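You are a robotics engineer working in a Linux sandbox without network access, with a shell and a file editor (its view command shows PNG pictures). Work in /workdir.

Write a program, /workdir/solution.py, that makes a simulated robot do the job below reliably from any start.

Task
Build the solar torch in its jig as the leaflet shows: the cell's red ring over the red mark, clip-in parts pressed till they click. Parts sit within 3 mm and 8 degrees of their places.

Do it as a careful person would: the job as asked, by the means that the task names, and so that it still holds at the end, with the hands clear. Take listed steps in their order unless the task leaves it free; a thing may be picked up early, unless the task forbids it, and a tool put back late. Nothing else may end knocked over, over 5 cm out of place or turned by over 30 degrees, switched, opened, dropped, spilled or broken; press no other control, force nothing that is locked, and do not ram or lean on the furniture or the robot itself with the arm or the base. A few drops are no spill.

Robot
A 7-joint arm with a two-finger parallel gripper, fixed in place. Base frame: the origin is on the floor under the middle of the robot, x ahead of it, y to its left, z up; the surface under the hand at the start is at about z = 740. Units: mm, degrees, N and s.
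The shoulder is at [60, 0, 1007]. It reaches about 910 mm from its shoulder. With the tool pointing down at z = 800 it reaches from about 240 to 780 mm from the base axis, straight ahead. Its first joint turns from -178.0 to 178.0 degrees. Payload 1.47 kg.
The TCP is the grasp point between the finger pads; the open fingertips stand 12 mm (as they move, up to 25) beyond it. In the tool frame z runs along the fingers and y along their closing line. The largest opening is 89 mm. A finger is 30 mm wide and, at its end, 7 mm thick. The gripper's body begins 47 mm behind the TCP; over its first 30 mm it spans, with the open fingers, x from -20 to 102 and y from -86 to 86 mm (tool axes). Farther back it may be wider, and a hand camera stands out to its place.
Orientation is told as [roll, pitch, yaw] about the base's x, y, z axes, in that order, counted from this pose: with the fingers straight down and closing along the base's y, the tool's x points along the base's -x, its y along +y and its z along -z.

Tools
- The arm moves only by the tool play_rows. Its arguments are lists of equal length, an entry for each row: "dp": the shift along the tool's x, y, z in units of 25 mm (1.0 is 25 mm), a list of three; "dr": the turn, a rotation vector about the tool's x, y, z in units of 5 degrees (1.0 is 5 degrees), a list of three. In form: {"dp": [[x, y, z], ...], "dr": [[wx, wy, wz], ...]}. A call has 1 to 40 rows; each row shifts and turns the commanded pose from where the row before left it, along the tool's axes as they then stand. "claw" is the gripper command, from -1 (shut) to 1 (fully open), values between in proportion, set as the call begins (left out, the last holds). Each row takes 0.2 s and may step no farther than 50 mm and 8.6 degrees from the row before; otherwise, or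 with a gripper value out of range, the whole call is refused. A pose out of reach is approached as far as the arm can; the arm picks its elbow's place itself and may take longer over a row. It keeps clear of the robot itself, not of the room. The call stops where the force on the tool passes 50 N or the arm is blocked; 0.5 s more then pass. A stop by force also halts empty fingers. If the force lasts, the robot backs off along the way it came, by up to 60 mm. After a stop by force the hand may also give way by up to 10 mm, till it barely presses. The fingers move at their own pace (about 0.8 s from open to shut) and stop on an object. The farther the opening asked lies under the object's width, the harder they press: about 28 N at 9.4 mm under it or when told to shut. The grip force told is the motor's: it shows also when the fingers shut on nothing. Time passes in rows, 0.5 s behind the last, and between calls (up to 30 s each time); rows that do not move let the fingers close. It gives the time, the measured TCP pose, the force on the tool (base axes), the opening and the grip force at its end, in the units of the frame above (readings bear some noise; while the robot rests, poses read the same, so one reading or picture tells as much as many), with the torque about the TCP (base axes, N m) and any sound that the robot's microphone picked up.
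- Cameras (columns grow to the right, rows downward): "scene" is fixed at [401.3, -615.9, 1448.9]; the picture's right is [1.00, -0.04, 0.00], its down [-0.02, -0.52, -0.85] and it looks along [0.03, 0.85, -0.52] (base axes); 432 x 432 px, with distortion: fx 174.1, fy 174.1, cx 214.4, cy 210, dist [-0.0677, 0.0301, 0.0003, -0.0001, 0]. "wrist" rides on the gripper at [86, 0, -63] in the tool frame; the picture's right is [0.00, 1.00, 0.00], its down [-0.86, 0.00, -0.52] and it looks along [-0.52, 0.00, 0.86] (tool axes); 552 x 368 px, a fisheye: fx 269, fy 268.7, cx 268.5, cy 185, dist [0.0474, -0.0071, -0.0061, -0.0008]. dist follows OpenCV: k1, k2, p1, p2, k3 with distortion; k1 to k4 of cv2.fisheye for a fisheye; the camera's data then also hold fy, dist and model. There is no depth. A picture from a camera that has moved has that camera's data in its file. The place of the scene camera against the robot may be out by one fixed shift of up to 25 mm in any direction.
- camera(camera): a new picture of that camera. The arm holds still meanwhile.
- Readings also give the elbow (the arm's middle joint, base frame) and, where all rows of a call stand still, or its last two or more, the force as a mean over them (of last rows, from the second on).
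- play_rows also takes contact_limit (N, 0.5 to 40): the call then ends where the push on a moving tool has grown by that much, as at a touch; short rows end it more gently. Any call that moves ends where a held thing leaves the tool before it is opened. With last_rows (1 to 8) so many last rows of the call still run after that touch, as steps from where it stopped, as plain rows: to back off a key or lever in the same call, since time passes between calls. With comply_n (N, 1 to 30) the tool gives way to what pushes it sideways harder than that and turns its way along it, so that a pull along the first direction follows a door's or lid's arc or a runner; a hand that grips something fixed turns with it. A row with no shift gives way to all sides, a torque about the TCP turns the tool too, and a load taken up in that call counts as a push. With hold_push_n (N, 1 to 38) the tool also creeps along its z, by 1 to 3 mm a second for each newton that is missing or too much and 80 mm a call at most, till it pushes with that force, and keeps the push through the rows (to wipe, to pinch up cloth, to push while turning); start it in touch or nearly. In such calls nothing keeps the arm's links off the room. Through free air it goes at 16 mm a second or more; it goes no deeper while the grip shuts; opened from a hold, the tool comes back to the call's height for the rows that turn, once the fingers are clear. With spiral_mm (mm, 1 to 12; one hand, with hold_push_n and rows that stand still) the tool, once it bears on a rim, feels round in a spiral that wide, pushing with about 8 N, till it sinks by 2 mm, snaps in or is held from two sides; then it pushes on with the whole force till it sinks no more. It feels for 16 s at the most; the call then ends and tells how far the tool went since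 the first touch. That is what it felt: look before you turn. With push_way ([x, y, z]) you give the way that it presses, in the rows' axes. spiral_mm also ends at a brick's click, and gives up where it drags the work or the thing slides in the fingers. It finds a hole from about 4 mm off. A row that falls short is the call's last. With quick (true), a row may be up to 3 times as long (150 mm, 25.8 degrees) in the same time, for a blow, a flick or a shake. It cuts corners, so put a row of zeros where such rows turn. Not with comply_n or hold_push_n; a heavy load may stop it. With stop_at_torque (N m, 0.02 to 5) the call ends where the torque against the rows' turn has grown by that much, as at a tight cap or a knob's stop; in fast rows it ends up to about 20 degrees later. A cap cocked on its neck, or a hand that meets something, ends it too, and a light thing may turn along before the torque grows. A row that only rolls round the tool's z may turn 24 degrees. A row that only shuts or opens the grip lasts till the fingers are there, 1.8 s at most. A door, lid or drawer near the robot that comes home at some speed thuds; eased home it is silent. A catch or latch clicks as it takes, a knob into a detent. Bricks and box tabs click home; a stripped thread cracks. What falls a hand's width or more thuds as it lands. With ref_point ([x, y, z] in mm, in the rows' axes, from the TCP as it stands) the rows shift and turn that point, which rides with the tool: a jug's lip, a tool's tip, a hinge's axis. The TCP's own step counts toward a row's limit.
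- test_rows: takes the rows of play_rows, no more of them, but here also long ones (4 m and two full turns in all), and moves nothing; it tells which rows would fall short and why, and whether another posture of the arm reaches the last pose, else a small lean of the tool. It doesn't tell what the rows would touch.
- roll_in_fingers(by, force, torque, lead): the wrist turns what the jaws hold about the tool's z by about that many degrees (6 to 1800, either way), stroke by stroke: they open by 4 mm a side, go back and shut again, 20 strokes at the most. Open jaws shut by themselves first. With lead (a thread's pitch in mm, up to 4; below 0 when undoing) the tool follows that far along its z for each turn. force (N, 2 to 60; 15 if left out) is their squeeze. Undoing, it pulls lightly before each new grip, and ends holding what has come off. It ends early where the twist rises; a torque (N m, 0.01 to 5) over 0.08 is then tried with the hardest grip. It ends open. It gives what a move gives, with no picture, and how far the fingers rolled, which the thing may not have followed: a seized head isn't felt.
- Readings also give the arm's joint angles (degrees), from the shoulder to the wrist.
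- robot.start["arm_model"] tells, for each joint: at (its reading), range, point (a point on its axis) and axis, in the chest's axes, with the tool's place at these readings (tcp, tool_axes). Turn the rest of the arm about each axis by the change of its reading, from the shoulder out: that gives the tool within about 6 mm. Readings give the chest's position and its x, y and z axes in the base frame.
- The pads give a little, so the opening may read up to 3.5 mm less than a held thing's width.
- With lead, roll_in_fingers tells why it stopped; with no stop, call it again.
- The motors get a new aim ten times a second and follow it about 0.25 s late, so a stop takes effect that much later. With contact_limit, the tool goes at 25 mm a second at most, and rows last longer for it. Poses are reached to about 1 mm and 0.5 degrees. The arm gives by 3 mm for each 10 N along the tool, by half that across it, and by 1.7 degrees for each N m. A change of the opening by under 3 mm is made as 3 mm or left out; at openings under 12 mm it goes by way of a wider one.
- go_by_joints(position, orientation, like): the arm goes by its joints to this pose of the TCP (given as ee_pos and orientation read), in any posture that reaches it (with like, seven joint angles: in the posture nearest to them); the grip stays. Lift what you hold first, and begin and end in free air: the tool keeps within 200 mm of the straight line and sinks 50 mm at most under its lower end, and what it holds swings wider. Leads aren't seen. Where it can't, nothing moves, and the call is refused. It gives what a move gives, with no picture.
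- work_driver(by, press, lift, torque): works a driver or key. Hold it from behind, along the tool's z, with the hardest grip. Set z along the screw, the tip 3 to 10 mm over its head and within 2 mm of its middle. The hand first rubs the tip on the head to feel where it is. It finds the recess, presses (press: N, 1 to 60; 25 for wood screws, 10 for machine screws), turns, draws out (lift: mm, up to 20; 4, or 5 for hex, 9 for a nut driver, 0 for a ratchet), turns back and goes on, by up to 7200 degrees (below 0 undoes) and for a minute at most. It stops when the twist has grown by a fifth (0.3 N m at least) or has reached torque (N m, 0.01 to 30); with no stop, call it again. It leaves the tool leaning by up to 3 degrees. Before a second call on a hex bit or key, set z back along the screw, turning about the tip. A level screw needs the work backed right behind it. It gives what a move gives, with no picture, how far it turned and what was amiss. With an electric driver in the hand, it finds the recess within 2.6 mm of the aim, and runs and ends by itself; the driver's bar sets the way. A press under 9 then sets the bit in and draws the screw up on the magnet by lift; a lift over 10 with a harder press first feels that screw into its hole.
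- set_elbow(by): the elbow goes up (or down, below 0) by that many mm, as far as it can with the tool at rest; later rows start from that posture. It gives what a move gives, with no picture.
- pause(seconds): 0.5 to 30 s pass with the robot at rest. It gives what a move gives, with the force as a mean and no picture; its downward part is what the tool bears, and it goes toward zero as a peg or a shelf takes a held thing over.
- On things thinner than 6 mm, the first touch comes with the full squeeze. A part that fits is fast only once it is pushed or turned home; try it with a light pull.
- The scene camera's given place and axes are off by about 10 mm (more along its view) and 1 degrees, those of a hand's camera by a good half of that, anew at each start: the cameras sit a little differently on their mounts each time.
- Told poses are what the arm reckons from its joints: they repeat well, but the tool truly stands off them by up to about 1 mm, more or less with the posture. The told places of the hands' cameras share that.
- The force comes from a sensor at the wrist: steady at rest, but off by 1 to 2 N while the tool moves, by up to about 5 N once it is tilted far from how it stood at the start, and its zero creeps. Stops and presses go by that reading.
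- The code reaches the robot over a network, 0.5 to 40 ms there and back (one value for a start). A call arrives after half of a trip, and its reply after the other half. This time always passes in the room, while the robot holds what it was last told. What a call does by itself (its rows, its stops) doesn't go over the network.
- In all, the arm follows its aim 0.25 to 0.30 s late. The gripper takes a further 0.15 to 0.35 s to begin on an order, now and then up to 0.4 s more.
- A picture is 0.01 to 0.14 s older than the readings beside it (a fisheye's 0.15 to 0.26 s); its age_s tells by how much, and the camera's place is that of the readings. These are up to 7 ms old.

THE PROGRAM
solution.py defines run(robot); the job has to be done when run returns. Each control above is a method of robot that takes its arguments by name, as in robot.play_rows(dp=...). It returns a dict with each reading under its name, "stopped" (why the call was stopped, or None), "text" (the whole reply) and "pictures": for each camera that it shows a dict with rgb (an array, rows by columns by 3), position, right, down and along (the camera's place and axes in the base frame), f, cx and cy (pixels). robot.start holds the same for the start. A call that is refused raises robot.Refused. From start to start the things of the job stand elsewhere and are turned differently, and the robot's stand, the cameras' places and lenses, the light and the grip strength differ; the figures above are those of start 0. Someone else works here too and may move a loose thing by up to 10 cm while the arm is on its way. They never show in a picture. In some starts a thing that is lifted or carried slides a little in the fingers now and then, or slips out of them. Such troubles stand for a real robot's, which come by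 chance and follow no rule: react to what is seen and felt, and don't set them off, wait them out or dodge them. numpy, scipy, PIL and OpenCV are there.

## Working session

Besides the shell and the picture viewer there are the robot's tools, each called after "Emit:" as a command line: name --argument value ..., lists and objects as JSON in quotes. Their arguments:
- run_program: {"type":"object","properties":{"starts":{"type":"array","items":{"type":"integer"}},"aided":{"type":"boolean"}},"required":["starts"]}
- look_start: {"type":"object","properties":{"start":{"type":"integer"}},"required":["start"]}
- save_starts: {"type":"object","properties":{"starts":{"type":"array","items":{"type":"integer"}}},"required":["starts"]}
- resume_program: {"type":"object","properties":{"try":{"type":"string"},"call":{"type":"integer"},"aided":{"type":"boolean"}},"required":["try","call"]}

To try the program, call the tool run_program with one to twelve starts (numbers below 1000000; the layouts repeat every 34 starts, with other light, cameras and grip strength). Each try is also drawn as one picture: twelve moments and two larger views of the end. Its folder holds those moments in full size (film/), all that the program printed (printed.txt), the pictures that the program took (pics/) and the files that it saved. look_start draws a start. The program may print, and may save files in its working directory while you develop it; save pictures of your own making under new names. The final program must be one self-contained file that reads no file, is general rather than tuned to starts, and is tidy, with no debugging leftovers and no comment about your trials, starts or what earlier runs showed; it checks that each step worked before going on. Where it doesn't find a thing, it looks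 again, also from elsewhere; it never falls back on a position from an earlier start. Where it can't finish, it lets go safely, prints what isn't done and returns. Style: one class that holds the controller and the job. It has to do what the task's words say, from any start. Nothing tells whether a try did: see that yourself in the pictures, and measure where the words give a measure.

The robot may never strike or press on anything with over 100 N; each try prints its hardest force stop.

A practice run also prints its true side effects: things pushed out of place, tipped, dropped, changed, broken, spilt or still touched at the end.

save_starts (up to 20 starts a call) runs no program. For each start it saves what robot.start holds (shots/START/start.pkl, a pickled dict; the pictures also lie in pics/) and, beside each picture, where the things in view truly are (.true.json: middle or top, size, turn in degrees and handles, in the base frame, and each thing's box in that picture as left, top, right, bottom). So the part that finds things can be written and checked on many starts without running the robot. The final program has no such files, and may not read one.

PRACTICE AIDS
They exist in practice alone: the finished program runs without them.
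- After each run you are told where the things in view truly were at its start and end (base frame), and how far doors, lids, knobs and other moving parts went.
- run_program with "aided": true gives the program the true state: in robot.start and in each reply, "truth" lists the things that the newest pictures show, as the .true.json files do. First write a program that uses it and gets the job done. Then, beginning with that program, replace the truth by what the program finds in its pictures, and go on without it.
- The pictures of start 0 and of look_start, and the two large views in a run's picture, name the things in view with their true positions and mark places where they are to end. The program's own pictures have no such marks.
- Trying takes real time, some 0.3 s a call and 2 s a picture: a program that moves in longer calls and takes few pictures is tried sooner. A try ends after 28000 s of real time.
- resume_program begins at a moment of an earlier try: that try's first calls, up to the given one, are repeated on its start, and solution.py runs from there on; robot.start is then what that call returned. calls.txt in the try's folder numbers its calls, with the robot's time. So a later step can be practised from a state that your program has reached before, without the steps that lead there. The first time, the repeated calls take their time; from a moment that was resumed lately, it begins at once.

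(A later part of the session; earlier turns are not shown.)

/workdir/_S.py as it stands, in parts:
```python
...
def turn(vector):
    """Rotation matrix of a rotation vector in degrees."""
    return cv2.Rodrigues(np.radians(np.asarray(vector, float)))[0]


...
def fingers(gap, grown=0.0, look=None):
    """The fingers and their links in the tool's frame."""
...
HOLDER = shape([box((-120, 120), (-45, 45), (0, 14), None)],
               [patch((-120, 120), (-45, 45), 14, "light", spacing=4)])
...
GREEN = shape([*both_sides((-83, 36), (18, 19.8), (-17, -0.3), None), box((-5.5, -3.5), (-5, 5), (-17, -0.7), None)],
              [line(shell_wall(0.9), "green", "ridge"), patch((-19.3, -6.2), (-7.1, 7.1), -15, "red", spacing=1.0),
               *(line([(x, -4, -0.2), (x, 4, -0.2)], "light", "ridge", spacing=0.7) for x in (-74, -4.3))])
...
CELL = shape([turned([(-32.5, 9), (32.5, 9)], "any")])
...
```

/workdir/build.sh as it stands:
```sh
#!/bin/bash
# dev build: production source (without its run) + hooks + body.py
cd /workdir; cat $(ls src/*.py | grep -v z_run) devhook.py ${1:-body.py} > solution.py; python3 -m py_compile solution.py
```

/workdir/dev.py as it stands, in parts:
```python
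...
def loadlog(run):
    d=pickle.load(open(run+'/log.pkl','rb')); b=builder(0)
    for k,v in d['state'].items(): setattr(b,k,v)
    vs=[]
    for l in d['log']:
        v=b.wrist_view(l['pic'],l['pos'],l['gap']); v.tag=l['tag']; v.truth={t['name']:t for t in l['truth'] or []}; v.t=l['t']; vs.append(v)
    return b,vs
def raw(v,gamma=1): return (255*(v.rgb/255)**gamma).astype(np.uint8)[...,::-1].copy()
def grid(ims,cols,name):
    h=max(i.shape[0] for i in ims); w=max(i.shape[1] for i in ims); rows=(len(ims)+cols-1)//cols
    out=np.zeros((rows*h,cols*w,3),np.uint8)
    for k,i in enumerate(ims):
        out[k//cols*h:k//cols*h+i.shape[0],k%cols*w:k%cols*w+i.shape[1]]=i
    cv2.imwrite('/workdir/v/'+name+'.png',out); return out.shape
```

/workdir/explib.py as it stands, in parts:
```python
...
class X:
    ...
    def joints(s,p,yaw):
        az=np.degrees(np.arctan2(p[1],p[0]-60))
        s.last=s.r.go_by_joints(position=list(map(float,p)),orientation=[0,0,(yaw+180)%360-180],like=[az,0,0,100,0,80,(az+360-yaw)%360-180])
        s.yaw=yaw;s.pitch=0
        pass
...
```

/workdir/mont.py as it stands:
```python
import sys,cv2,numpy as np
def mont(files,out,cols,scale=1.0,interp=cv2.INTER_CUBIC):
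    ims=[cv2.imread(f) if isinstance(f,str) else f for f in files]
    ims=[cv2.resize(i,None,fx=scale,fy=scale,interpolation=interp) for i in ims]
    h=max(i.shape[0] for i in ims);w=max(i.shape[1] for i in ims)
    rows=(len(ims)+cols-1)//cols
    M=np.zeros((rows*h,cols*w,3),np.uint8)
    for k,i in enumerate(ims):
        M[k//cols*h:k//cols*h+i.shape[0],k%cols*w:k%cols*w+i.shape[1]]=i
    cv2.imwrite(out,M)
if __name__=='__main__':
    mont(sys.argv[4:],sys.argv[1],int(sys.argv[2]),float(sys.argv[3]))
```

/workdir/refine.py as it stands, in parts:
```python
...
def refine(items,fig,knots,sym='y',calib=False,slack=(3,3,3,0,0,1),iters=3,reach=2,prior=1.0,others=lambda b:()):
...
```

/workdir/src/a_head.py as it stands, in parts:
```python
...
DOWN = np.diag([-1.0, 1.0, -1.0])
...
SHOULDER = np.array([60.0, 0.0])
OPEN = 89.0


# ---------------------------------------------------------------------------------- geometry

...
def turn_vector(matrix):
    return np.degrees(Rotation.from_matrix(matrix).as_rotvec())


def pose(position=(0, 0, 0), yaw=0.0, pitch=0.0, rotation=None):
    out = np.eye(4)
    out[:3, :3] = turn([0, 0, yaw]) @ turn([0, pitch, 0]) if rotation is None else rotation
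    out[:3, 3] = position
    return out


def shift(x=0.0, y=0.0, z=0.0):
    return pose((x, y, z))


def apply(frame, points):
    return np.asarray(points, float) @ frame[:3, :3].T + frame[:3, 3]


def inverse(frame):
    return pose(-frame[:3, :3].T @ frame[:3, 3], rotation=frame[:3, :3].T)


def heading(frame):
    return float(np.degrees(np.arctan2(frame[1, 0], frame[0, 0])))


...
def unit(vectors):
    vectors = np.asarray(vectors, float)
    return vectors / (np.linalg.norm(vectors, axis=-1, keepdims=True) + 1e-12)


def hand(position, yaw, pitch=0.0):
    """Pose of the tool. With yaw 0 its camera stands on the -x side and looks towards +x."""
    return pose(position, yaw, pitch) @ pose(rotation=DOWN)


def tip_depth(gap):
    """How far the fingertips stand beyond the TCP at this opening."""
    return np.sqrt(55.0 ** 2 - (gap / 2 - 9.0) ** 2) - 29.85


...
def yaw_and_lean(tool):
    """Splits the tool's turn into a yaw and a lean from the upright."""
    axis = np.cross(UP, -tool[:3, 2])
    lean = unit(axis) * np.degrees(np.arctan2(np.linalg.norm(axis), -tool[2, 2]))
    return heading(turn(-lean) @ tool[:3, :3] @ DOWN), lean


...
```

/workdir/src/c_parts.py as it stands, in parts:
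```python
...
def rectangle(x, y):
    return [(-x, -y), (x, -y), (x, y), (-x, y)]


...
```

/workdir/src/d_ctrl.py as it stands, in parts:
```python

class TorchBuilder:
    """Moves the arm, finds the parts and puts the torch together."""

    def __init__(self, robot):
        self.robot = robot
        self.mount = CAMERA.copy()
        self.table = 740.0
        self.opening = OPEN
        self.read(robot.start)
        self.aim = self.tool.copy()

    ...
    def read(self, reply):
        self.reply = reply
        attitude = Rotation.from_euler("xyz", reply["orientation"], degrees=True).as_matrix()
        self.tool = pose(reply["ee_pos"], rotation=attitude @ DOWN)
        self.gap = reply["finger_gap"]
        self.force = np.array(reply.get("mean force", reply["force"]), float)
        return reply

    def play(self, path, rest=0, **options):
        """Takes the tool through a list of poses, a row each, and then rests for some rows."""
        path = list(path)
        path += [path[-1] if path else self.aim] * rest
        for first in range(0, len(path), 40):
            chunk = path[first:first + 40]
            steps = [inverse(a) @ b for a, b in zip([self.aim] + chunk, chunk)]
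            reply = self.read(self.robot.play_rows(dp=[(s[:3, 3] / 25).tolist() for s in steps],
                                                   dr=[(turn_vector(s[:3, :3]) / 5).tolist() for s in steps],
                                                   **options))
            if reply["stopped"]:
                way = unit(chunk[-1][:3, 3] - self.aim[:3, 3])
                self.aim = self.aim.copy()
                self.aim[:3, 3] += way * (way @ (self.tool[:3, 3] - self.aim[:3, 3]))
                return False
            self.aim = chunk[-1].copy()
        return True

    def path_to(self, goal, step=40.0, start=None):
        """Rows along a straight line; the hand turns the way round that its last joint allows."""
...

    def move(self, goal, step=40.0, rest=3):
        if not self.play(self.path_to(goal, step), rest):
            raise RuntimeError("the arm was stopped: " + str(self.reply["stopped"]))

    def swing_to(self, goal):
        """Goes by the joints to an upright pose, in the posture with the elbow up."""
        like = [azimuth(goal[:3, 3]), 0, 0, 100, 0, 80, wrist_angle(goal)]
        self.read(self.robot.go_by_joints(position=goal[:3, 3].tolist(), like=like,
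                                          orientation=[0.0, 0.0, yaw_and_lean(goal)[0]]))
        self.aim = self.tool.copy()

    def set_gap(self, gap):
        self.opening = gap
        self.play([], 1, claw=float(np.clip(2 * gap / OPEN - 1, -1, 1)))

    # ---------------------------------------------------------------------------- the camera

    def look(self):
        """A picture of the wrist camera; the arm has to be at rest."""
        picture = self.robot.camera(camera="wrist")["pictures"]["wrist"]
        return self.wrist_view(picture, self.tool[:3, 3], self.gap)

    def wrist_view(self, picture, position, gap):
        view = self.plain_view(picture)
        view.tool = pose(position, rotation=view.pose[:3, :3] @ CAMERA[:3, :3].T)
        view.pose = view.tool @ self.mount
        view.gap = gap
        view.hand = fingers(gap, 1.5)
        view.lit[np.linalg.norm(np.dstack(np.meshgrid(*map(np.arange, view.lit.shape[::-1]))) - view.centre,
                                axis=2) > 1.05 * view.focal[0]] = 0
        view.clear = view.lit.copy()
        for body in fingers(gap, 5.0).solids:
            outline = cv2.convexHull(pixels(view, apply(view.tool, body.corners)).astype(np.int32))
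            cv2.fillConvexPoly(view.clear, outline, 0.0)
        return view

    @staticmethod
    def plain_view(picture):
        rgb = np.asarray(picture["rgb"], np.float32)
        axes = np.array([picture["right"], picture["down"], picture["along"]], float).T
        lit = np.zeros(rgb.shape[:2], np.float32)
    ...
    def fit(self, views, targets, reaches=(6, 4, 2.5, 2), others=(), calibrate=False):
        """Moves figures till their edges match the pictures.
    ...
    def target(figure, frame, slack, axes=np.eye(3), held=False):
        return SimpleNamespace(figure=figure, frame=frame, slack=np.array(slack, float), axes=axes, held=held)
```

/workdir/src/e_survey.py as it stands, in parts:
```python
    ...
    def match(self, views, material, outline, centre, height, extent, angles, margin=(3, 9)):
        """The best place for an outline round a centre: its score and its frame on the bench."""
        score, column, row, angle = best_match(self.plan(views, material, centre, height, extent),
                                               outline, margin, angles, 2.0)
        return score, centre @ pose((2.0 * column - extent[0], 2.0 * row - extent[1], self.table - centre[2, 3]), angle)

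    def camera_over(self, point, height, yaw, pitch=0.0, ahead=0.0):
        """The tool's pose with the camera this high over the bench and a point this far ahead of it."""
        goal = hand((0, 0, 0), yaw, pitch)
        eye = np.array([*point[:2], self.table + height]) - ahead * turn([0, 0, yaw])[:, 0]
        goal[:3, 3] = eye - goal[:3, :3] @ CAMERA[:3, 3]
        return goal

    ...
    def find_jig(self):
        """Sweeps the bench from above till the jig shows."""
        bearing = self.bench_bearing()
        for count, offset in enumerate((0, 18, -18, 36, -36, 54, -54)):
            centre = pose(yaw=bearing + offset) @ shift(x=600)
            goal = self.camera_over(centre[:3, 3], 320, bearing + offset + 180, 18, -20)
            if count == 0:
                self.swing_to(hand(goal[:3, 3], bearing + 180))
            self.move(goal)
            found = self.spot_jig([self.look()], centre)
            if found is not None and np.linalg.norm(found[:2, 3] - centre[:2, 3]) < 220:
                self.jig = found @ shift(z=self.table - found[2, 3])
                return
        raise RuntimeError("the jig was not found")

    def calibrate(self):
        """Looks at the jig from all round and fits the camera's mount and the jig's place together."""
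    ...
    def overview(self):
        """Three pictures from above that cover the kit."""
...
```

View /workdir/v/a.png

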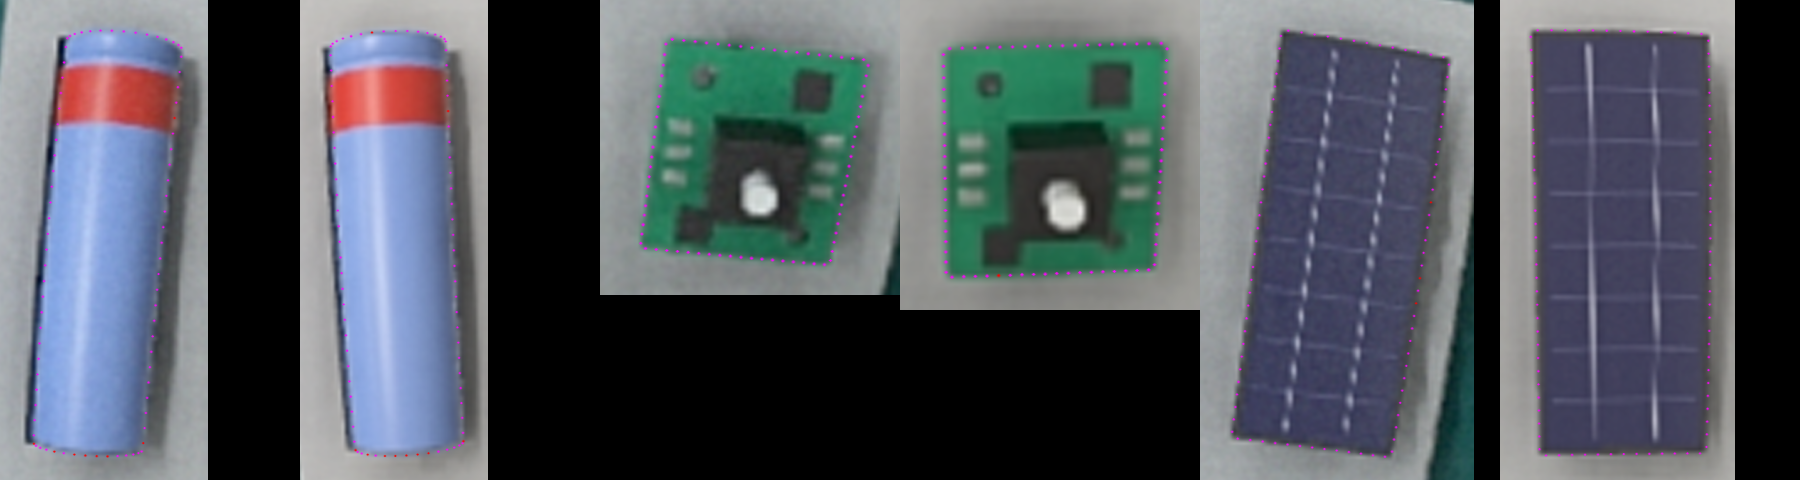

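```bash
cd /workdir
python3 - <<'EOF'
s=open('src/d_ctrl.py').read()
a=s.index('    def move('); b=s.index('    def swing_to')
s=s[:a]+'''    def move(self, goal, step=40.0, rest=3):
        if not self.play(self.path_to(goal, step), rest):
            raise Trouble("the arm was stopped: " + str(self.reply["stopped"]))
        if rest:
            self.aim = self.tool.copy()

    def travel(self, goal, step=40.0):
        """Goes to a pose at a height that clears everything on the bench."""
        level = self.table + CLEAR_HEIGHT
        if np.linalg.norm(goal[:2, 3] - self.aim[:2, 3]) + np.abs(turn_vector(goal[:3, :3] @ self.aim[:3, :3].T)).max() > 12:
            if self.aim[2, 3] < level - 3:
                self.move(shift(z=level - self.aim[2, 3]) @ self.aim, min(step, 20), 0)
            if goal[2, 3] < level - 3:
                self.move(shift(z=level - goal[2, 3]) @ goal, step)
        self.move(goal, min(step, 20) if goal[2, 3] < level else step)

    def align(self, goal, tolerance=0.25, tries=3):
        """Corrects the tool's pose till it reads as asked."""
        for _ in range(tries):
            miss = inverse(goal) @ self.tool
            if np.linalg.norm(miss[:2, 3]) < tolerance and abs(miss[2, 3]) < 2 * tolerance and np.abs(
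                    turn_vector(miss[:3, :3])).max() < tolerance:
                break
            self.move(goal, 5)

    def feel(self, goal, limit=3.0, step=1.0):
        """Goes slowly to a pose; tells whether something was met on the way."""
        met = not self.play(self.path_to(goal, step), 2, contact_limit=limit)
        if met:
            self.play([], 3)
        else:
            self.aim = self.tool.copy()
        return met

    def push(self, force, rows=8):
        """Presses along the fingers with a force; tells whether something clicked."""
        self.play([], rows, hold_push_n=force)
        self.aim = self.tool @ shift(z=self.load() / STIFFNESS)
        return "click" in self.reply["text"]

    def load(self):
        """The force with which the tool presses along its fingers."""
        return float((self.zero - self.force) @ self.tool[:3, 2])

'''+s[b:]
s=s.replace('''        self.opening = OPEN
''','''        self.opening = OPEN
        self.zero = np.zeros(3)
''').replace('''class TorchBuilder:''','''class Trouble(Exception):
    """A step that can't be finished."""


class TorchBuilder:''')
open('src/d_ctrl.py','w').write(s)
s=open('src/e_survey.py').read().replace('RuntimeError','Trouble'); open('src/e_survey.py','w').write(s)
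s=open('src/a_head.py').read().replace('OPEN = 89.0\n','OPEN = 89.0\nCLEAR_HEIGHT = 125.0\nSTIFFNESS = 2.5\n'); open('src/a_head.py','w').write(s)
EOF
cat > devhook.py <<'EOF'


import pickle as _pk, sys as _sys, os as _os
class _Counting:
    def __init__(s,r,n=0): s.r=r; s.n=n; s.start=r.start; s.Refused=r.Refused; s.trace=[]
    def __getattr__(s,k):
        f=getattr(s.r,k)
        def g(**kw):
            d=f(**kw); s.n+=1
            if k!='camera': s.trace.append((s.n,k,{a:b for a,b in kw.items() if a not in('dp','dr')},{a:b for a,b in d.items() if a not in('pictures','truth')}))
            return d
        return g
class Dev(TorchBuilder):
    log=None
    def __init__(self,robot):
        super().__init__(_Counting(robot)); self.log=[]; self.truth={}; self.marks={}
    def look(self):
        d=self.robot.camera(camera="wrist"); p=d["pictures"]["wrist"]
        tag=getattr(self,'tag',None) or '/'.join(_sys._getframe(k).f_code.co_name for k in (2,1))
        self.log.append(dict(tag=tag,pic=p,pos=self.tool[:3,3].copy(),gap=self.gap,truth=d.get('truth'),mount=self.mount.copy(),t=self.reply['time'],n=self.robot.n))
        self.truth={**self.truth,**{t['name']:t for t in d.get('truth') or []}}
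        return self.wrist_view(p,self.tool[:3,3],self.gap)
    def state(self):
        import copy
        return copy.deepcopy({k:v for k,v in self.__dict__.items() if k not in('robot','log','marks','reply','views')})
    def mark(self,name):
        self.marks[name]=(self.robot.n,self.state()); print('MARK',name,self.robot.n,'t',self.reply['time'])
    def restore(self,run,name):
        n,st=_pk.load(open(f'/workdir/runs/{run}/log.pkl','rb'))['marks'][name]
        self.__dict__.update(st); self.robot.n=n
    def say(self,what,ref=None):
        f=self.tool if ref is None else inverse(ref)@self.tool
        y,l=yaw_and_lean(f); extra=[w for w in self.reply['text'].split('\n') if 'sound' in w or 'stopp' in w]
        print(self.robot.n,what,f[:3,3].round(2),'yaw',round(y,2),'lean',l[:2].round(2),'F',(self.force-self.zero).round(1),'gap',self.gap,*extra)
    def dump(self):
        _pk.dump(dict(log=self.log,state=self.state(),marks=self.marks,trace=self.robot.trace),open('log.pkl','wb'))
def sh(f): return f'{f[:3,3].round(2)} yaw {heading(f):.2f} pitch {-np.degrees(np.arcsin(f[2,0])):.2f} roll {np.degrees(np.arctan2(f[2,1],f[2,2])):.2f}'
np.set_printoptions(suppress=True,precision=2)
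EOF
cat > body.py <<'EOF'
def run(robot):
    b=Dev(robot)
    try:
        b.find_jig(); b.calibrate(); ov=b.overview()
        print('jig',sh(b.jig))
        sc,f=b.match(ov,'grey',rectangle(120,45),b.jig@shift(y=150),14,(260,160),range(-15,16,3))
        b.holder=b.fit(ov,[b.target(HOLDER,f,(8,8,0,0,0,4))],(8,5,3,2)).frame
        b.mark('survey')
        # touch test
        b.set_gap(0); y=heading(b.jig)+180
        for p,h in (((-25,0),8),((16,26),34),((16,0),22.7),((-25,-75),0)):
            g=b.jig@hand((*p,h+tip_depth(0)+4),180+(90 if p==(16,0) else 0)); b.travel(g); b.say('arrive',b.jig); b.align(g); b.say('aligned',b.jig); b.zero=b.force.copy()
            b.feel(shift(z=-9)@g); b.say('touch',b.jig); print('  surface',round(b.tool[2,3]-b.table-tip_depth(0),2),'load',round(b.load(),2))
            b.move(g,10)
        t=b.truth['green torch shell']; c=np.array(t['centre'])
        f=pose((*c[:2],b.table+22.5),t['yaw'],-4.2)
        b.travel(b.camera_over(c,190,t['yaw']+180,15,20)); b.set_gap(60)
        t=b.fit([b.look()],[b.target(GREEN,f,(6,6,1,0,0,5))]); f=t.frame; print('green',sh(f),t.score)
        grip=hand((-24,0,-15+tip_depth(39)),180)
        g=f@grip
        b.travel(g@shift(z=-30)); b.say('above',f); b.zero=b.force.copy()
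        b.move(g@shift(z=-8),8); b.say('near',f); print(b.feel(g,3,2)); b.say('down',f)
        b.set_gap(25); b.play([],2); b.say('shut',f); held=inverse(b.tool)@f
        b.move(shift(z=30)@b.aim,10); b.say('lifted',f)
        seat=b.jig@shift(z=40.5)
        b.travel(shift(z=35)@seat@grip,25); b.say('over',seat)
        v=b.look(); t=b.fit([v],[b.target(GREEN,held,(3,1,2,.5,3,.5),held=True)]); print('held',sh(inverse(held)),'>',sh(inverse(t.frame)),t.score)
        g=seat@inverse(t.frame); b.mark('green_over')
        b.move(shift(z=20)@g,8); b.say('near',seat); b.align(shift(z=20)@g); b.say('aligned',seat); b.zero=b.force.copy()
        print(b.feel(shift(z=4)@g,3,2)); b.say('in',seat)
        print(b.feel(shift(z=-4)@g,3,1)); b.say('seated',seat)
        b.set_gap(55); b.say('open',seat); b.move(shift(z=40)@b.tool,10)
        V=[]
        for x,yw,p in ((-30,180,15),(30,0,15)):
            b.travel(b.camera_over(apply(seat,(x,0,0)),190,heading(seat)+yw,p,10)); V.append(b.look())
            t=b.fit(V[-1:],[b.target(GREEN,seat,(2,2,2,1,1,1))]); print('torch',sh(inverse(seat)@t.frame),t.score)
        t=b.fit(V,[b.target(GREEN,seat,(2,2,2,1,1,1))]); print('torch',sh(inverse(seat)@t.frame),t.score); b.torch=t.frame
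        b.mark('green')
    finally:
        b.dump()
EOF
./build.sh
```

```text
(no output)
```

Emit:
run_program --starts '[3]' --aided true

```text
start 3: the program crashed; ended at 95 s after 55 calls; force stops 1, the hardest at 64 N; side effects: pt reflector is still touched; picture: runs/012_start3/film.png
truly, at the start (base frame, mm): green torch shell middle [384.0, -478.0, 751.0], turned -86.0 degrees; switch board middle [169.0, -634.0, 769.0], turned 178.0 degrees; reflector cup middle [194.0, -448.0, 753.0], turned 4.0 degrees; torch cell middle [240.0, -591.0, 758.0], turned -2.0 degrees; yellow torch shell middle [-30.0, -625.0, 753.0], turned -75.0 degrees; narrow solar panel middle [238.0, -638.0, 764.0], turned 178.0 degrees; push button middle [109.0, -542.0, 753.0], turned -78.0 degrees; lantern globe middle [568.0, -472.0, 777.0], turned 180.0 degrees; mirror disc middle [486.0, -472.0, 748.0], turned -180.0 degrees
truly, at the end (base frame, mm): green torch shell middle [384.0, -478.0, 751.0], turned -86.0 degrees; switch board middle [169.0, -634.0, 769.0], turned 178.0 degrees; reflector cup middle [194.0, -450.0, 753.0], turned 2.0 degrees; torch cell middle [240.0, -591.0, 758.0], turned -2.0 degrees; yellow torch shell middle [-30.0, -625.0, 753.0], turned -75.0 degrees; narrow solar panel middle [238.0, -638.0, 764.0], turned 178.0 degrees; push button middle [109.0, -542.0, 753.0], turned -78.0 degrees; torch parts holder middle [164.0, -613.0, 759.0], turned 178.0 degrees; mirror disc middle [486.0, -472.0, 748.0], turned -180.0 degrees; blue terminal block middle [-129.0, -502.0, 755.0], turned 180.0 degrees; relay middle [-130.0, -557.0, 761.0], turned 180.0 degrees; lantern globe middle [568.0, -472.0, 777.0], turned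 180.0 degrees; capacitor middle [-130.0, -612.0, 765.0], turned -180.0 degrees; thumb bolt middle [501.0, -673.0, 814.0], turned -180.0 degrees; light bar holder middle [567.0, -567.0, 749.0], turned -180.0 degrees; torch leaflet middle [80.0, -824.0, 873.0], turned 180.0 degrees
jig [ 176.97 -506.84  739.98] yaw 179.90 pitch -0.00 roll 0.00
MARK survey 25 t 42.4
28 arrive [-25.33  -1.29  35.72] yaw 179.7 lean [-0.3  0.3] F [-0.1 -0.1 -0.2] gap 0.0
31 aligned [-25.13   0.11  36.82] yaw 179.7 lean [-0.  -0.1] F [ 0.1  0.  -0. ] gap 0.0
33 touch [-24.53  -0.28  32.02] yaw 179.7 lean [-0.  -0.1] F [-0.  -0.1  0.2] gap 0.0
  surface 7.61 load 0.19
37 arrive [16.23 25.59 62.72] yaw -179.9 lean [ 0.1 -0.2] F [ 0.  -0.3  0.1] gap 0.0
40 aligned [16.03 25.89 61.82] yaw -179.9 lean [ 0.1 -0.2] F [ 0.  -0.2  0.1] gap 0.0
42 touch [16.13 26.09 58.12] yaw -179.9 lean [ 0.1 -0.2] F [0.  0.1 0.3] gap 0.0
  surface 33.71 load 0.26
46 arrive [14.67 -0.11 50.82] yaw -90.2 lean [ 0. -0.] F [ 0.   0.  -0.1] gap 0.0
49 aligned [15.67  0.39 51.02] yaw -89.7 lean [ 0. -0.] F [0. 0. 0.] gap 0.0
51 touch [16.07 -0.21 47.02] yaw -90.2 lean [ 0. -0.] F [0.1 0.2 0.4] gap 0.0
  surface 22.61 load 0.43
Traceback (most recent call last):
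  File "solution.py", line 742, in run
    g=b.jig@hand((*p,h+tip_depth(0)+4),180+(90 if p==(16,0) else 0)); b.travel(g); b.say('arrive',b.jig); b.align(g); b.say('aligned',b.jig); b.zero=b.force.copy()
                                                                      ~~~~~~~~^^^
  File "solution.py", line 475, in travel
    self.move(goal, min(step, 20) if goal[2, 3] < level else step)
    ~~~~~~~~~^^^^^^^^^^^^^^^^^^^^^^^^^^^^^^^^^^^^^^^^^^^^^^^^^^^^^
  File "solution.py", line 463, in move
    raise Trouble("the arm was stopped: " + str(self.reply["stopped"]))
<run_path>.Trouble: the arm was stopped: stopped in row 6: the force on the tool passed its limit at 64 N (the readings are from after the stop); the commanded pose is now the measured one
```

```bash
cd /workdir && python3 - <<'EOF'
import pickle
d=pickle.load(open('runs/012_start3/log.pkl','rb'))
for n,k,kw,r in d['trace']:
    if n in(32,): print(n,kw,r['text'],list(r))
s=open('body.py').read()
a=s.index("        b.find_jig()"); b=s.index("        t=b.truth['green")
open('survey_body.txt','w').write(s[a:s.index('        # touch')])
s=s[:a]+"        b.restore('012_start3','survey')\n"+s[b:]
open('body.py','w').write(s)
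EOF
./build.sh
```

```text
32 {'contact_limit': 3.0} time: 56.5
ee_pos: [201.5, -506.5, 772.0]
orientation: [0.0, 0.1, -0.4]
force: [0.1, -0.1, -0.1]
wrist_torque: [0.01, 0.0, 0.0]
finger_gap: 0.0
finger_force: 23.0
joint angles: [-77.9, 27.2, 3.7, 115.4, -2.9, 37.5, 108.1]
elbow: [101.0, -176.1, 1244.0]
joints allow a turn about the tool's z of: [110.0, -320.0]
chest position: [-0.1, 0.1, 1007.0]
chest axes: [[1.0, 0.0, 0.0], [0.0, 1.0, 0.0], [0.0, 0.0, 1.0]]
stopped in row 8: the force on the tool changed by as much as was asked; the commanded pose now lies on the row's line, as far along as the tool got ['stopped', 'text', 'time', 'ee_pos', 'orientation', 'force', 'wrist_torque', 'finger_gap', 'finger_force', 'joint angles', 'elbow', "joints allow a turn about the tool's z of", 'chest position', 'chest axes', 'stopped in row 8']
```

Emit:
resume_program --try "012_start3" --call 25 --aided true

```text
start 3: the program ran to its end; ended at 95 s after 33 calls; force stops 0; side effects: none; picture: runs/013_start3/film.png
truly, at the start (base frame, mm): green torch shell middle [384.0, -478.0, 751.0], turned -86.0 degrees; switch board middle [169.0, -634.0, 769.0], turned 178.0 degrees; reflector cup middle [194.0, -448.0, 753.0], turned 4.0 degrees; torch cell middle [240.0, -591.0, 758.0], turned -2.0 degrees; yellow torch shell middle [-30.0, -625.0, 753.0], turned -75.0 degrees; narrow solar panel middle [238.0, -638.0, 764.0], turned 178.0 degrees; push button middle [109.0, -542.0, 753.0], turned -78.0 degrees; lantern globe middle [568.0, -472.0, 777.0], turned 180.0 degrees; mirror disc middle [486.0, -472.0, 748.0], turned -180.0 degrees
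truly, at the end (base frame, mm): green torch shell middle [177.0, -506.0, 768.0], turned 180.0 degrees; switch board middle [169.0, -634.0, 769.0], turned 178.0 degrees; reflector cup middle [194.0, -448.0, 753.0], turned 4.0 degrees; torch lens middle [60.0, -622.0, 766.0], turned 178.0 degrees; torch cell middle [240.0, -591.0, 758.0], turned -2.0 degrees; yellow torch shell middle [-30.0, -625.0, 753.0], turned -75.0 degrees; narrow solar panel middle [238.0, -638.0, 764.0], turned 178.0 degrees; push button middle [109.0, -542.0, 753.0], turned -78.0 degrees; torch parts holder middle [164.0, -613.0, 759.0], turned 178.0 degrees; blue terminal block middle [-129.0, -502.0, 755.0], turned 180.0 degrees; relay middle [-130.0, -557.0, 761.0], turned 180.0 degrees; capacitor middle [-130.0, -612.0, 765.0], turned -180.0 degrees; grey terminal block middle [-179.0, -557.0, 755.0], turned 180.0 degrees; component holder middle [-180.0, -557.0, 746.0], turned -180.0 degrees; capacitor middle [-180.0, -612.0, 765.0], turned 0.0 degrees; torch leaflet middle [80.0, -824.0, 873.0], turned 180.0 degrees
green [ 382.8  -476.94  762.54] yaw -86.56 pitch -4.20 roll 0.00 0.9411257106142167
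32 above [-23.93  -0.4   38.91] yaw -179.64 lean [-0.17 -0.1 ] F [ 0.2 -0.1 -0.1] gap 60.1
33 near [-24.06   0.41  17.27] yaw 179.76 lean [0.18 0.1 ] F [-0.1  0.1  0.2] gap 60.1
False
34 down [-24.02  -0.63   9.14] yaw 179.76 lean [0.18 0.2 ] F [-0.2  0.1  0.2] gap 60.1
36 shut [-23.99  -0.53   9.44] yaw -179.74 lean [0.22 0.1 ] F [0.4 0.3 1. ] gap 39.8
37 lifted [-21.7   -0.43  39.15] yaw -179.74 lean [0.22 0.2 ] F [-0.2  0.1 -0.3] gap 39.8
40 over [-23.73  -0.48  44.32] yaw -180.0 lean [-0.2  0.1] F [-0.2 -0.1  0. ] gap 39.8
held [-23.99  -0.53   9.44] yaw 0.26 pitch 0.10 roll -179.78 > [-24.54  -0.07   8.95] yaw -0.05 pitch 0.43 roll -179.74 0.7679922132560956
MARK green_over 41 t 67.5
42 near [-24.53   0.42  28.92] yaw 179.8 lean [0.3 0.6] F [-0.2 -0.1  0. ] gap 39.8
45 aligned [-24.53   0.42  28.72] yaw -179.7 lean [-0.1  0.3] F [-0.2 -0.1  0. ] gap 39.8
False
46 in [-24.73  -0.38  13.12] yaw 179.8 lean [0.3 0.6] F [0.1 0.1 0. ] gap 39.8
True
48 seated [-24.23  -0.48   9.82] yaw 179.9 lean [0.3 0.2] F [0.  0.1 0.6] gap 39.8
49 open [-24.23  -0.48   9.82] yaw 179.9 lean [0.3 0.2] F [0.  0.2 0.3] gap 55.4
torch [-0.74 -0.43 -0.9 ] yaw -0.09 pitch -0.19 roll -0.10 0.9151484034104979
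torch [-0.35 -0.58 -0.05] yaw -0.10 pitch -0.15 roll 0.01 0.949107784455941
torch [-0.64 -0.48 -0.88] yaw -0.12 pitch -0.27 roll -0.11 0.9320776311978893
MARK green 58 t 95.0
```

```bash
cd /workdir && cat > body.py <<'EOF'
def run(robot):
    b=Dev(robot)
    try:
        b.restore('013_start3','green')
        g=b.torch@hand((0,0,70),180); b.travel(g); b.aim=g.copy()
        def rd():
            f=inverse(g)@b.tool; return np.r_[f[:3,3],turn_vector(f[:3,:3])]
        for ax,st in ((1,.25),(0,.25),(5,.15),(3,.15)):
            out=[]
            for k in [*range(1,8),*range(6,-8,-1),*range(-6,1)]:
                s=np.zeros(6); s[ax]=k*st
                b.play([g@pose(s[:3],rotation=turn(s[3:]))],2); out.append(rd()[ax]-k*st)
            print(ax,np.round(out,1))
        rng=np.random.default_rng(0)
        for trial in range(6):
            s=rng.normal(0,1,6)*[8,8,0,0,0,5]; b.play(b.path_to(g@pose(s[:3]+[0,0,-25],rotation=turn(s[3:])),10),2)
            o=''
            for z in (8,0):
                b.play(b.path_to(g@shift(z=-z),4),3); o+=str((rd()+[0,0,z,0,0,0]).round(1))
            b.play([],10); print(s[[0,1,5]].round(0),o,rd().round(1),b.reply['joint angles'] if trial==0 else '')
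    finally:
        b.dump()
EOF
./build.sh
```

```text
(no output)
```

Emit:
resume_program --try "013_start3" --call 58 --aided true

```text
start 3: the program ran to its end; ended at 281 s after 139 calls; force stops 0; side effects: none; picture: runs/014_start3/film.png
truly, at the start (base frame, mm): green torch shell middle [384.0, -478.0, 751.0], turned -86.0 degrees; switch board middle [169.0, -634.0, 769.0], turned 178.0 degrees; reflector cup middle [194.0, -448.0, 753.0], turned 4.0 degrees; torch cell middle [240.0, -591.0, 758.0], turned -2.0 degrees; yellow torch shell middle [-30.0, -625.0, 753.0], turned -75.0 degrees; narrow solar panel middle [238.0, -638.0, 764.0], turned 178.0 degrees; push button middle [109.0, -542.0, 753.0], turned -78.0 degrees; lantern globe middle [568.0, -472.0, 777.0], turned 180.0 degrees; mirror disc middle [486.0, -472.0, 748.0], turned -180.0 degrees
truly, at the end (base frame, mm): green torch shell middle [177.0, -506.0, 768.0], turned 180.0 degrees; switch board middle [169.0, -634.0, 769.0], turned 178.0 degrees; reflector cup middle [194.0, -448.0, 753.0], turned 4.0 degrees; torch lens middle [60.0, -622.0, 766.0], turned 178.0 degrees; torch cell middle [240.0, -591.0, 758.0], turned -2.0 degrees; yellow torch shell middle [-30.0, -625.0, 753.0], turned -75.0 degrees; narrow solar panel middle [238.0, -638.0, 764.0], turned 178.0 degrees; push button middle [109.0, -542.0, 753.0], turned -78.0 degrees; torch parts holder middle [164.0, -613.0, 759.0], turned 178.0 degrees; blue terminal block middle [-129.0, -502.0, 755.0], turned 180.0 degrees; relay middle [-130.0, -557.0, 761.0], turned 180.0 degrees; torch leaflet middle [80.0, -824.0, 873.0], turned 180.0 degrees; mirror disc middle [486.0,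 -472.0, 748.0], turned -180.0 degrees; capacitor middle [-130.0, -612.0, 765.0], turned -180.0 degrees; light bar middle [504.0, -567.0, 769.0], turned -180.0 degrees; thumb bolt middle [501.0, -673.0, 814.0], turned -180.0 degrees
1 [-0.6 -0.8 -1.1 -1.3 -0.1 -0.3 -0.6 -0.3 -0.1  0.2 -1.1 -0.8 -0.6 -0.2
 -0.1 -0.5 -0.2 -0.5 -0.3 -0.  -0.7 -0.4 -0.4 -0.6 -0.9 -1.1 -0.9  0.2]
0 [-0.1 -0.4  0.1 -0.2 -0.4 -0.7 -1.  -0.7 -0.5 -0.2  0.1  0.2 -0.3  0.
  0.3 -0.1  0.2  0.4  0.2  0.4  0.7  0.4  0.2 -0.1  0.5  0.2 -0.  -0.3]
5 [-0.2 -0.3  0.  -0.1 -0.3  0.1 -0.1  0.1  0.2 -0.1  0.   0.2 -0.2 -0.
  0.1  0.3 -0.1  0.1  0.2 -0.1  0.  -0.1 -0.3  0.1 -0.1 -0.2  0.1 -0. ]
3 [ 0.1 -0.1  0.1  0.3  0.2  0.  -0.1  0.   0.2  0.3  0.5  0.2  0.1  0.2
  0.4  0.1  0.3  0.4  0.3  0.   0.2  0.  -0.1  0.1 -0.   0.1 -0.   0.2]
[ 1. -1.  2.] [ 0.1 -0.6 -0.1  0.2  0.   0.2][ 0.1 -0.5  0.2  0.2  0.   0.2] [ 0.1 -0.5  0.1  0.2  0.   0.2] [-83.1, 17.9, 6.7, 114.6, -3.3, 47.6, 105.8]
[10.  8.  0.] [-0.  -1.  -0.   0.2  0.   0.2][ 0.2 -0.6  0.2  0.2  0.   0.2] [ 0.2 -0.6  0.2  0.2  0.   0.2] 
[-19.  -2.  -2.] [ 0.5 -1.   0.1  0.2  0.1  0.2][ 0.7 -0.7  0.   0.2  0.1  0.2] [ 0.7 -0.7  0.1  0.2  0.1  0.2] 
[3. 8. 2.] [ 0.4 -1.1 -0.1  0.   0.2  0.1][ 0.3 -1.  -0.   0.1  0.1  0.1] [ 0.3 -1.  -0.   0.1  0.1  0.1] 
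[7. 1. 1.] [ 1.2 -0.3  0.3  0.   0.1  0.2][ 0.9 -0.5  0.2  0.   0.1  0.2] [ 0.9 -0.5  0.2  0.   0.1  0.2] 
[-8. -2.  2.] [ 0.1 -0.9  0.3  0.1  0.1  0.1][ 0.7 -0.5  0.4  0.1  0.1  0.1] [ 0.6 -0.5  0.4  0.1  0.1  0.1]
```

```bash
cd /workdir && python3 - <<'EOF'
import pickle,numpy as np
np.set_printoptions(suppress=True,linewidth=220,precision=2)
d=pickle.load(open('runs/014_start3/log.pkl','rb'))
T=d['trace']
J=np.array([r['joint angles'] for n,k,kw,r in T]); P=np.array([r['ee_pos'] for n,k,kw,r in T])
o=len(T)-18-28*4
print(o)
for name,a,js in(('y',o,(0,2,4,6)),('x',o+28,(1,3,5)),('yaw',o+56,(6,)),('roll',o+84,(0,2,4))):
    print(name)
    for j in js: print(' j',j+1,*[f'{x:.1f}' for x in J[a:a+28,j]])
EOF
```

```text
9
y
 j 1 -81.6 -81.6 -81.6 -81.6 -81.6 -81.6 -81.6 -81.6 -81.6 -81.5 -81.5 -81.6 -81.6 -81.6 -81.5 -81.5 -81.5 -81.6 -81.5 -81.5 -81.5 -81.5 -81.5 -81.5 -81.6 -81.6 -81.6 -81.6
 j 3 5.1 5.1 5.1 5.1 5.1 5.1 5.1 5.1 5.1 5.1 5.1 5.0 5.0 5.0 5.0 5.0 5.0 5.0 5.0 5.0 5.0 5.0 5.0 5.0 5.0 5.0 5.0 5.0
 j 5 -2.5 -2.5 -2.5 -2.5 -2.5 -2.5 -2.5 -2.5 -2.5 -2.6 -2.5 -2.5 -2.5 -2.5 -2.6 -2.5 -2.5 -2.5 -2.5 -2.5 -2.5 -2.5 -2.5 -2.5 -2.5 -2.5 -2.5 -2.5
 j 7 105.2 105.2 105.2 105.2 105.2 105.2 105.2 105.2 105.2 105.2 105.2 105.1 105.1 105.1 105.2 105.2 105.1 105.1 105.1 105.1 105.2 105.2 105.2 105.2 105.1 105.1 105.1 105.1
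x
 j 2 17.8 17.8 17.8 17.8 17.8 17.8 17.7 17.7 17.7 17.9 17.9 17.9 17.8 17.8 17.8 17.8 17.8 17.8 17.9 17.9 17.9 17.9 17.9 17.9 17.7 17.7 17.7 17.7
 j 4 114.7 114.7 114.7 114.7 114.7 114.7 114.8 114.8 114.8 114.6 114.6 114.6 114.7 114.7 114.7 114.7 114.7 114.7 114.6 114.6 114.6 114.6 114.6 114.6 114.8 114.8 114.8 114.8
 j 6 47.6 47.6 47.6 47.6 47.6 47.6 47.5 47.6 47.6 47.6 47.6 47.6 47.6 47.6 47.6 47.6 47.6 47.6 47.6 47.6 47.6 47.6 47.6 47.6 47.5 47.5 47.5 47.5
yaw
 j 7 106.1 106.1 106.1 105.6 105.6 105.6 105.1 105.1 105.1 105.1 104.6 104.6 104.6 104.2 104.2 104.2 104.2 104.6 104.6 104.6 105.1 105.1 105.1 105.1 105.6 105.4 105.4 105.4
roll
 j 1 -81.1 -81.1 -81.1 -81.1 -81.1 -81.0 -81.2 -81.2 -81.2 -81.1 -81.1 -81.1 -81.3 -81.2 -81.2 -81.2 -81.2 -81.3 -81.3 -81.0 -81.0 -81.1 -80.7 -83.3 -83.1 -83.1 -83.6 -82.5
 j 3 4.7 4.7 4.6 4.6 4.6 4.6 4.7 4.7 4.7 4.6 4.6 4.6 4.7 4.6 4.6 4.6 4.6 4.7 4.7 4.5 4.5 4.6 4.0 6.9 6.7 6.7 6.2 6.1
 j 5 -2.7 -2.7 -2.7 -2.7 -2.7 -3.0 -2.4 -2.4 -2.4 -2.6 -2.6 -2.6 -2.0 -2.3 -2.3 -2.3 -2.3 -2.0 -2.0 -2.6 -2.6 -2.3 -1.8 -3.2 -3.3 -3.3 -2.4 -2.9
```

```bash
cd /workdir
python3 - <<'EOF'
s=open('src/d_ctrl.py').read()
a=s.index('    def align('); b=s.index('    def feel')
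s=s[:a]+'''    def align(self, goal, tolerance=0.3, tries=5):
        """Corrects the tool's pose till it reads as asked; a small detour frees the sticking joints."""
        for count in range(tries):
            miss = inverse(goal) @ self.tool
            errors = *miss[:2, 3], miss[2, 3] / 2, *turn_vector(miss[:3, :3])
            if np.abs(errors).max() < tolerance * (1 + 0.15 * count):
                break
            self.move(goal, detour=pose((1.2, 1.2, -2.0), 0.8))

'''+s[b:]
s=s.replace('''    def move(self, goal, step=40.0, rest=3):
        if not self.play(self.path_to(goal, step), rest):''','''    def move(self, goal, step=40.0, rest=3, detour=None):
        if not self.play(self.path_to(goal, step) if detour is None else [goal @ detour] * 2 + [goal], rest):''')
s=s.replace('''                way = unit(chunk[-1][:3, 3] - self.aim[:3, 3])
                self.aim = self.aim.copy()
                self.aim[:3, 3] += way * (way @ (self.tool[:3, 3] - self.aim[:3, 3]))
''','''                self.aim = self.tool.copy()
''')
open('src/d_ctrl.py','w').write(s)
s=open('src/a_head.py').read().replace('CLEAR_HEIGHT = 125.0','CLEAR_HEIGHT = 120.0'); open('src/a_head.py','w').write(s)
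EOF
cat > devlib.py <<'EOF'
def inspect(b,fig,f,yaw,slack,ahead=35,reaches=(6,4,2.5,2)):
    b.travel(b.camera_over(f[:3,3],183,yaw,0,ahead)); t=b.fit([b.look()],[b.target(fig,f,slack)],reaches); print('seen',sh(inverse(f)@t.frame),round(t.score,2)); return t.frame
def pick(b,f,grip,width,wide=12,up=12):
    g=f@grip; b.set_gap(width+wide); b.travel(g@shift(z=-up-15)); b.zero=b.force.copy(); b.feel(g@shift(z=-up),3,4); b.align(g@shift(z=-up)); b.say('near',f); print(b.feel(g,3,2)); b.say('down',f)
    b.set_gap(max(0,width-12)); b.play([],2); b.say('shut',f); held=inverse(b.tool)@f
    b.move(shift(z=20)@b.aim,5); b.say('lifted',f); return held
def inhand(b,fig,held,slack=(2,1,1,1,3,1)):
    t=b.fit([b.look()],[b.target(fig,held,slack,held=True)],(8,5,3,2)); print('held',sh(inverse(held)),'>',sh(inverse(t.frame)),round(t.score,2)); return t.frame
def press(b,ref,forces):
    for F in forces:
        c=b.push(F); b.say(f'push {F}',ref)
        if c: print(b.reply['text'].split('\n')[-2:]); break
EOF
sed -i 's/devhook.py \$/devhook.py devlib.py $/' build.sh
cat > body.py <<'EOF'
def run(robot):
    b=Dev(robot)
    try:
        b.restore('013_start3','green'); y=heading(b.jig)
        b.torch=pose((*b.torch[:2,3],b.table+40),heading(b.torch))
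        f=inspect(b,CELL,b.holder@pose((-75,-24,18),180),heading(b.holder),(3,3,0,0,0,2))
        grip=hand((0,0,-2+tip_depth(18)),180)
        held=pick(b,f,grip,18,14)
        seat=b.torch@shift(-39.2,0,-6)
        b.travel(shift(z=30)@seat@grip,25); held=inhand(b,CELL,held,(3,.3,.3,.3,3,.3))
        g=seat@inverse(held); b.move(shift(z=18)@g,5); b.align(shift(z=18)@g); b.say('aligned',seat); b.zero=b.force.copy(); b.mark('cell_over')
        print(b.feel(g,3,1)); b.say('met',seat); print('cell at',sh(inverse(b.torch)@b.tool@held))
        b.look()
        press(b,seat,(8,))
        print('cell at',sh(inverse(b.torch)@b.tool@held))
        b.move(b.tool@shift(z=-.5),2); b.set_gap(22); b.say('open',seat); b.move(shift(z=30)@b.tool,5)
        inspect(b,CELL,seat,y+180,(3,1,6,0,5,1),70)
        b.set_gap(0); g=seat@hand((0,0,9+tip_depth(0)),180)
        b.travel(shift(z=14)@g); b.zero=b.force.copy(); b.feel(shift(z=-3)@g); b.say('touch',g@pose(rotation=DOWN)); b.mark('cell_touch')
        press(b,g@pose(rotation=DOWN),(6,12,20,30))
        b.move(shift(z=30)@b.tool,5); b.set_gap(40)
        inspect(b,CELL,seat,y+180,(3,1,6,0,5,1),70)
        b.mark('cell')
    finally:
        b.dump()
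EOF
./build.sh
```

```text
(no output)
```

Emit:
resume_program --try "013_start3" --call 58 --aided true

```text
start 3: the program ran to its end; ended at 162 s after 42 calls; force stops 0; side effects: none; picture: runs/015_start3/film.png
truly, at the start (base frame, mm): green torch shell middle [384.0, -478.0, 751.0], turned -86.0 degrees; switch board middle [169.0, -634.0, 769.0], turned 178.0 degrees; reflector cup middle [194.0, -448.0, 753.0], turned 4.0 degrees; torch cell middle [240.0, -591.0, 758.0], turned -2.0 degrees; yellow torch shell middle [-30.0, -625.0, 753.0], turned -75.0 degrees; narrow solar panel middle [238.0, -638.0, 764.0], turned 178.0 degrees; push button middle [109.0, -542.0, 753.0], turned -78.0 degrees; lantern globe middle [568.0, -472.0, 777.0], turned 180.0 degrees; mirror disc middle [486.0, -472.0, 748.0], turned -180.0 degrees
truly, at the end (base frame, mm): green torch shell middle [178.0, -506.0, 768.0], turned -180.0 degrees; switch board middle [169.0, -634.0, 769.0], turned 178.0 degrees; reflector cup middle [194.0, -448.0, 753.0], turned 4.0 degrees; torch lens middle [60.0, -622.0, 766.0], turned 178.0 degrees; torch cell middle [218.0, -506.0, 774.0], turned -180.0 degrees; yellow torch shell middle [-30.0, -625.0, 753.0], turned -75.0 degrees; narrow solar panel middle [238.0, -638.0, 764.0], turned 178.0 degrees; push button middle [109.0, -542.0, 753.0], turned -78.0 degrees; torch parts holder middle [164.0, -613.0, 759.0], turned 178.0 degrees; mirror disc middle [486.0, -472.0, 748.0], turned -180.0 degrees; light bar middle [504.0, -567.0, 769.0], turned -180.0 degrees; thumb bolt middle [501.0, -673.0, 814.0], turned -180.0 degrees; light bar middle [546.0, -567.0, 769.0], turned -180.0 degrees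; lantern globe middle [568.0, -472.0, 777.0], turned 180.0 degrees; torch leaflet middle [80.0, -824.0, 873.0], turned 180.0 degrees; light bar holder middle [567.0, -567.0, 749.0], turned -180.0 degrees
seen [0.96 0.24 0.  ] yaw 0.10 pitch -0.00 roll 0.00 0.92
65 near [ 0.26 -0.22 35.52] yaw 179.9 lean [0.  0.1] F [-0.1  0.2  0.1] gap 32.0
False
66 down [-0.05 -0.03 22.82] yaw 179.9 lean [0.1 0.1] F [ 0.1  0.1 -0.1] gap 32.0
68 shut [-0.15 -0.03 22.72] yaw 179.9 lean [0.1 0.1] F [ 0.   0.1 -0. ] gap 17.9
69 lifted [ 0.15 -0.02 42.42] yaw 179.9 lean [0.1 0.1] F [-0.1  0.1 -0.3] gap 17.9
held [-0.15 -0.03 22.72] yaw -0.10 pitch 0.10 roll -179.90 > [ 1.63 -0.03 22.68] yaw -0.11 pitch 1.30 roll -179.90 0.91
76 aligned [ 1.51  0.09 41.12] yaw -179.98 lean [0.2 1.3] F [ 0.   0.1 -0.4] gap 17.6
MARK cell_over 76 t 124.8
True
78 met [ 1.62 -0.11 33.52] yaw -179.98 lean [0.2 1.3] F [ 0.1 -0.1  1. ] gap 17.6
cell at [-39.21  -0.04   4.84] yaw 0.13 pitch 0.00 roll 0.10
80 push 8 [ 1.31  0.79 31.92] yaw 179.92 lean [0.4 1.3] F [-0.8  1.4  6.3] gap 17.9
cell at [-39.51   0.94   3.24] yaw 0.03 pitch 0.00 roll 0.30
82 open [ 1.01  0.69 33.42] yaw 179.92 lean [0.4 1.4] F [-0.4 -0.6  4.3] gap 21.4
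seen [1.6  0.01 8.85] yaw 0.04 pitch 1.51 roll -0.01 0.88
91 touch [-0.21 -0.78  5.71] yaw -0.08 lean [-0.1  0. ] F [-0.1  0.1  0.2] gap 0.0
MARK cell_touch 91 t 146.7
92 push 6 [-0.01 -1.98  4.61] yaw -0.18 lean [-0.1  0.1] F [-0.4  0.6  5. ] gap 0.0
93 push 12 [-0.21 -2.38 -0.59] yaw -0.08 lean [-0.3  0. ] F [-0.8  1.5  9.1] gap 0.0
94 push 20 [ 0.1  -4.18 -0.99] yaw -0.08 lean [-0.5  0. ] F [-1.9  3.8 18.9] gap 0.0
95 push 30 [ 0.1  -4.98 -1.19] yaw -0.08 lean [-0.5  0. ] F [-3.   7.6 28.9] gap 0.0
seen [ 0.05 -0.36  2.69] yaw 0.14 pitch -0.71 roll 0.00 0.81
MARK cell 100 t 162.0
```

```bash
cd /workdir && cat > lk.py <<'EOF'
import sys
from dev import *
b,vs=loadlog('runs/'+sys.argv[1]); idx=eval(sys.argv[2]) if len(sys.argv)>2 else range(len(vs))
S=float(sys.argv[3]) if len(sys.argv)>3 else 1.5
x0,x1,y0,y1=eval(sys.argv[4]) if len(sys.argv)>4 else (170,370,0,368)
ims=[cv2.resize(raw(vs[i],.8)[y0:y1,x0:x1],None,fx=S,fy=S,interpolation=cv2.INTER_CUBIC) for i in idx]
print(len(vs),grid(ims,int(sys.argv[5]) if len(sys.argv)>5 else len(ims),'a'))
EOF
python3 lk.py 015_start3; python3 - <<'EOF'
import pickle
d=pickle.load(open('/workdir/runs/015_start3/log.pkl','rb'))
for n,k,kw,r in d['trace']:
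    if n in(80,93): print(n,kw,r['text'].split('\n')[11:],[k for k in r][14:])
EOF
```

```text
5 (552, 1500, 3)
80 {'hold_push_n': 8} ['chest position: [-0.2, 0.2, 1007.0]', 'chest axes: [[1.0, 0.0, 0.0001], [0.0, 1.0, -0.0001], [-0.0001, 0.0001, 1.0]]'] ['chest axes']
93 {'hold_push_n': 12} ['chest position: [-0.2, 0.3, 1007.0]', 'chest axes: [[1.0, 0.0, 0.0001], [0.0, 1.0, -0.0002], [-0.0001, 0.0002, 1.0]]', 'heard: snap'] ['chest axes', 'heard']
```

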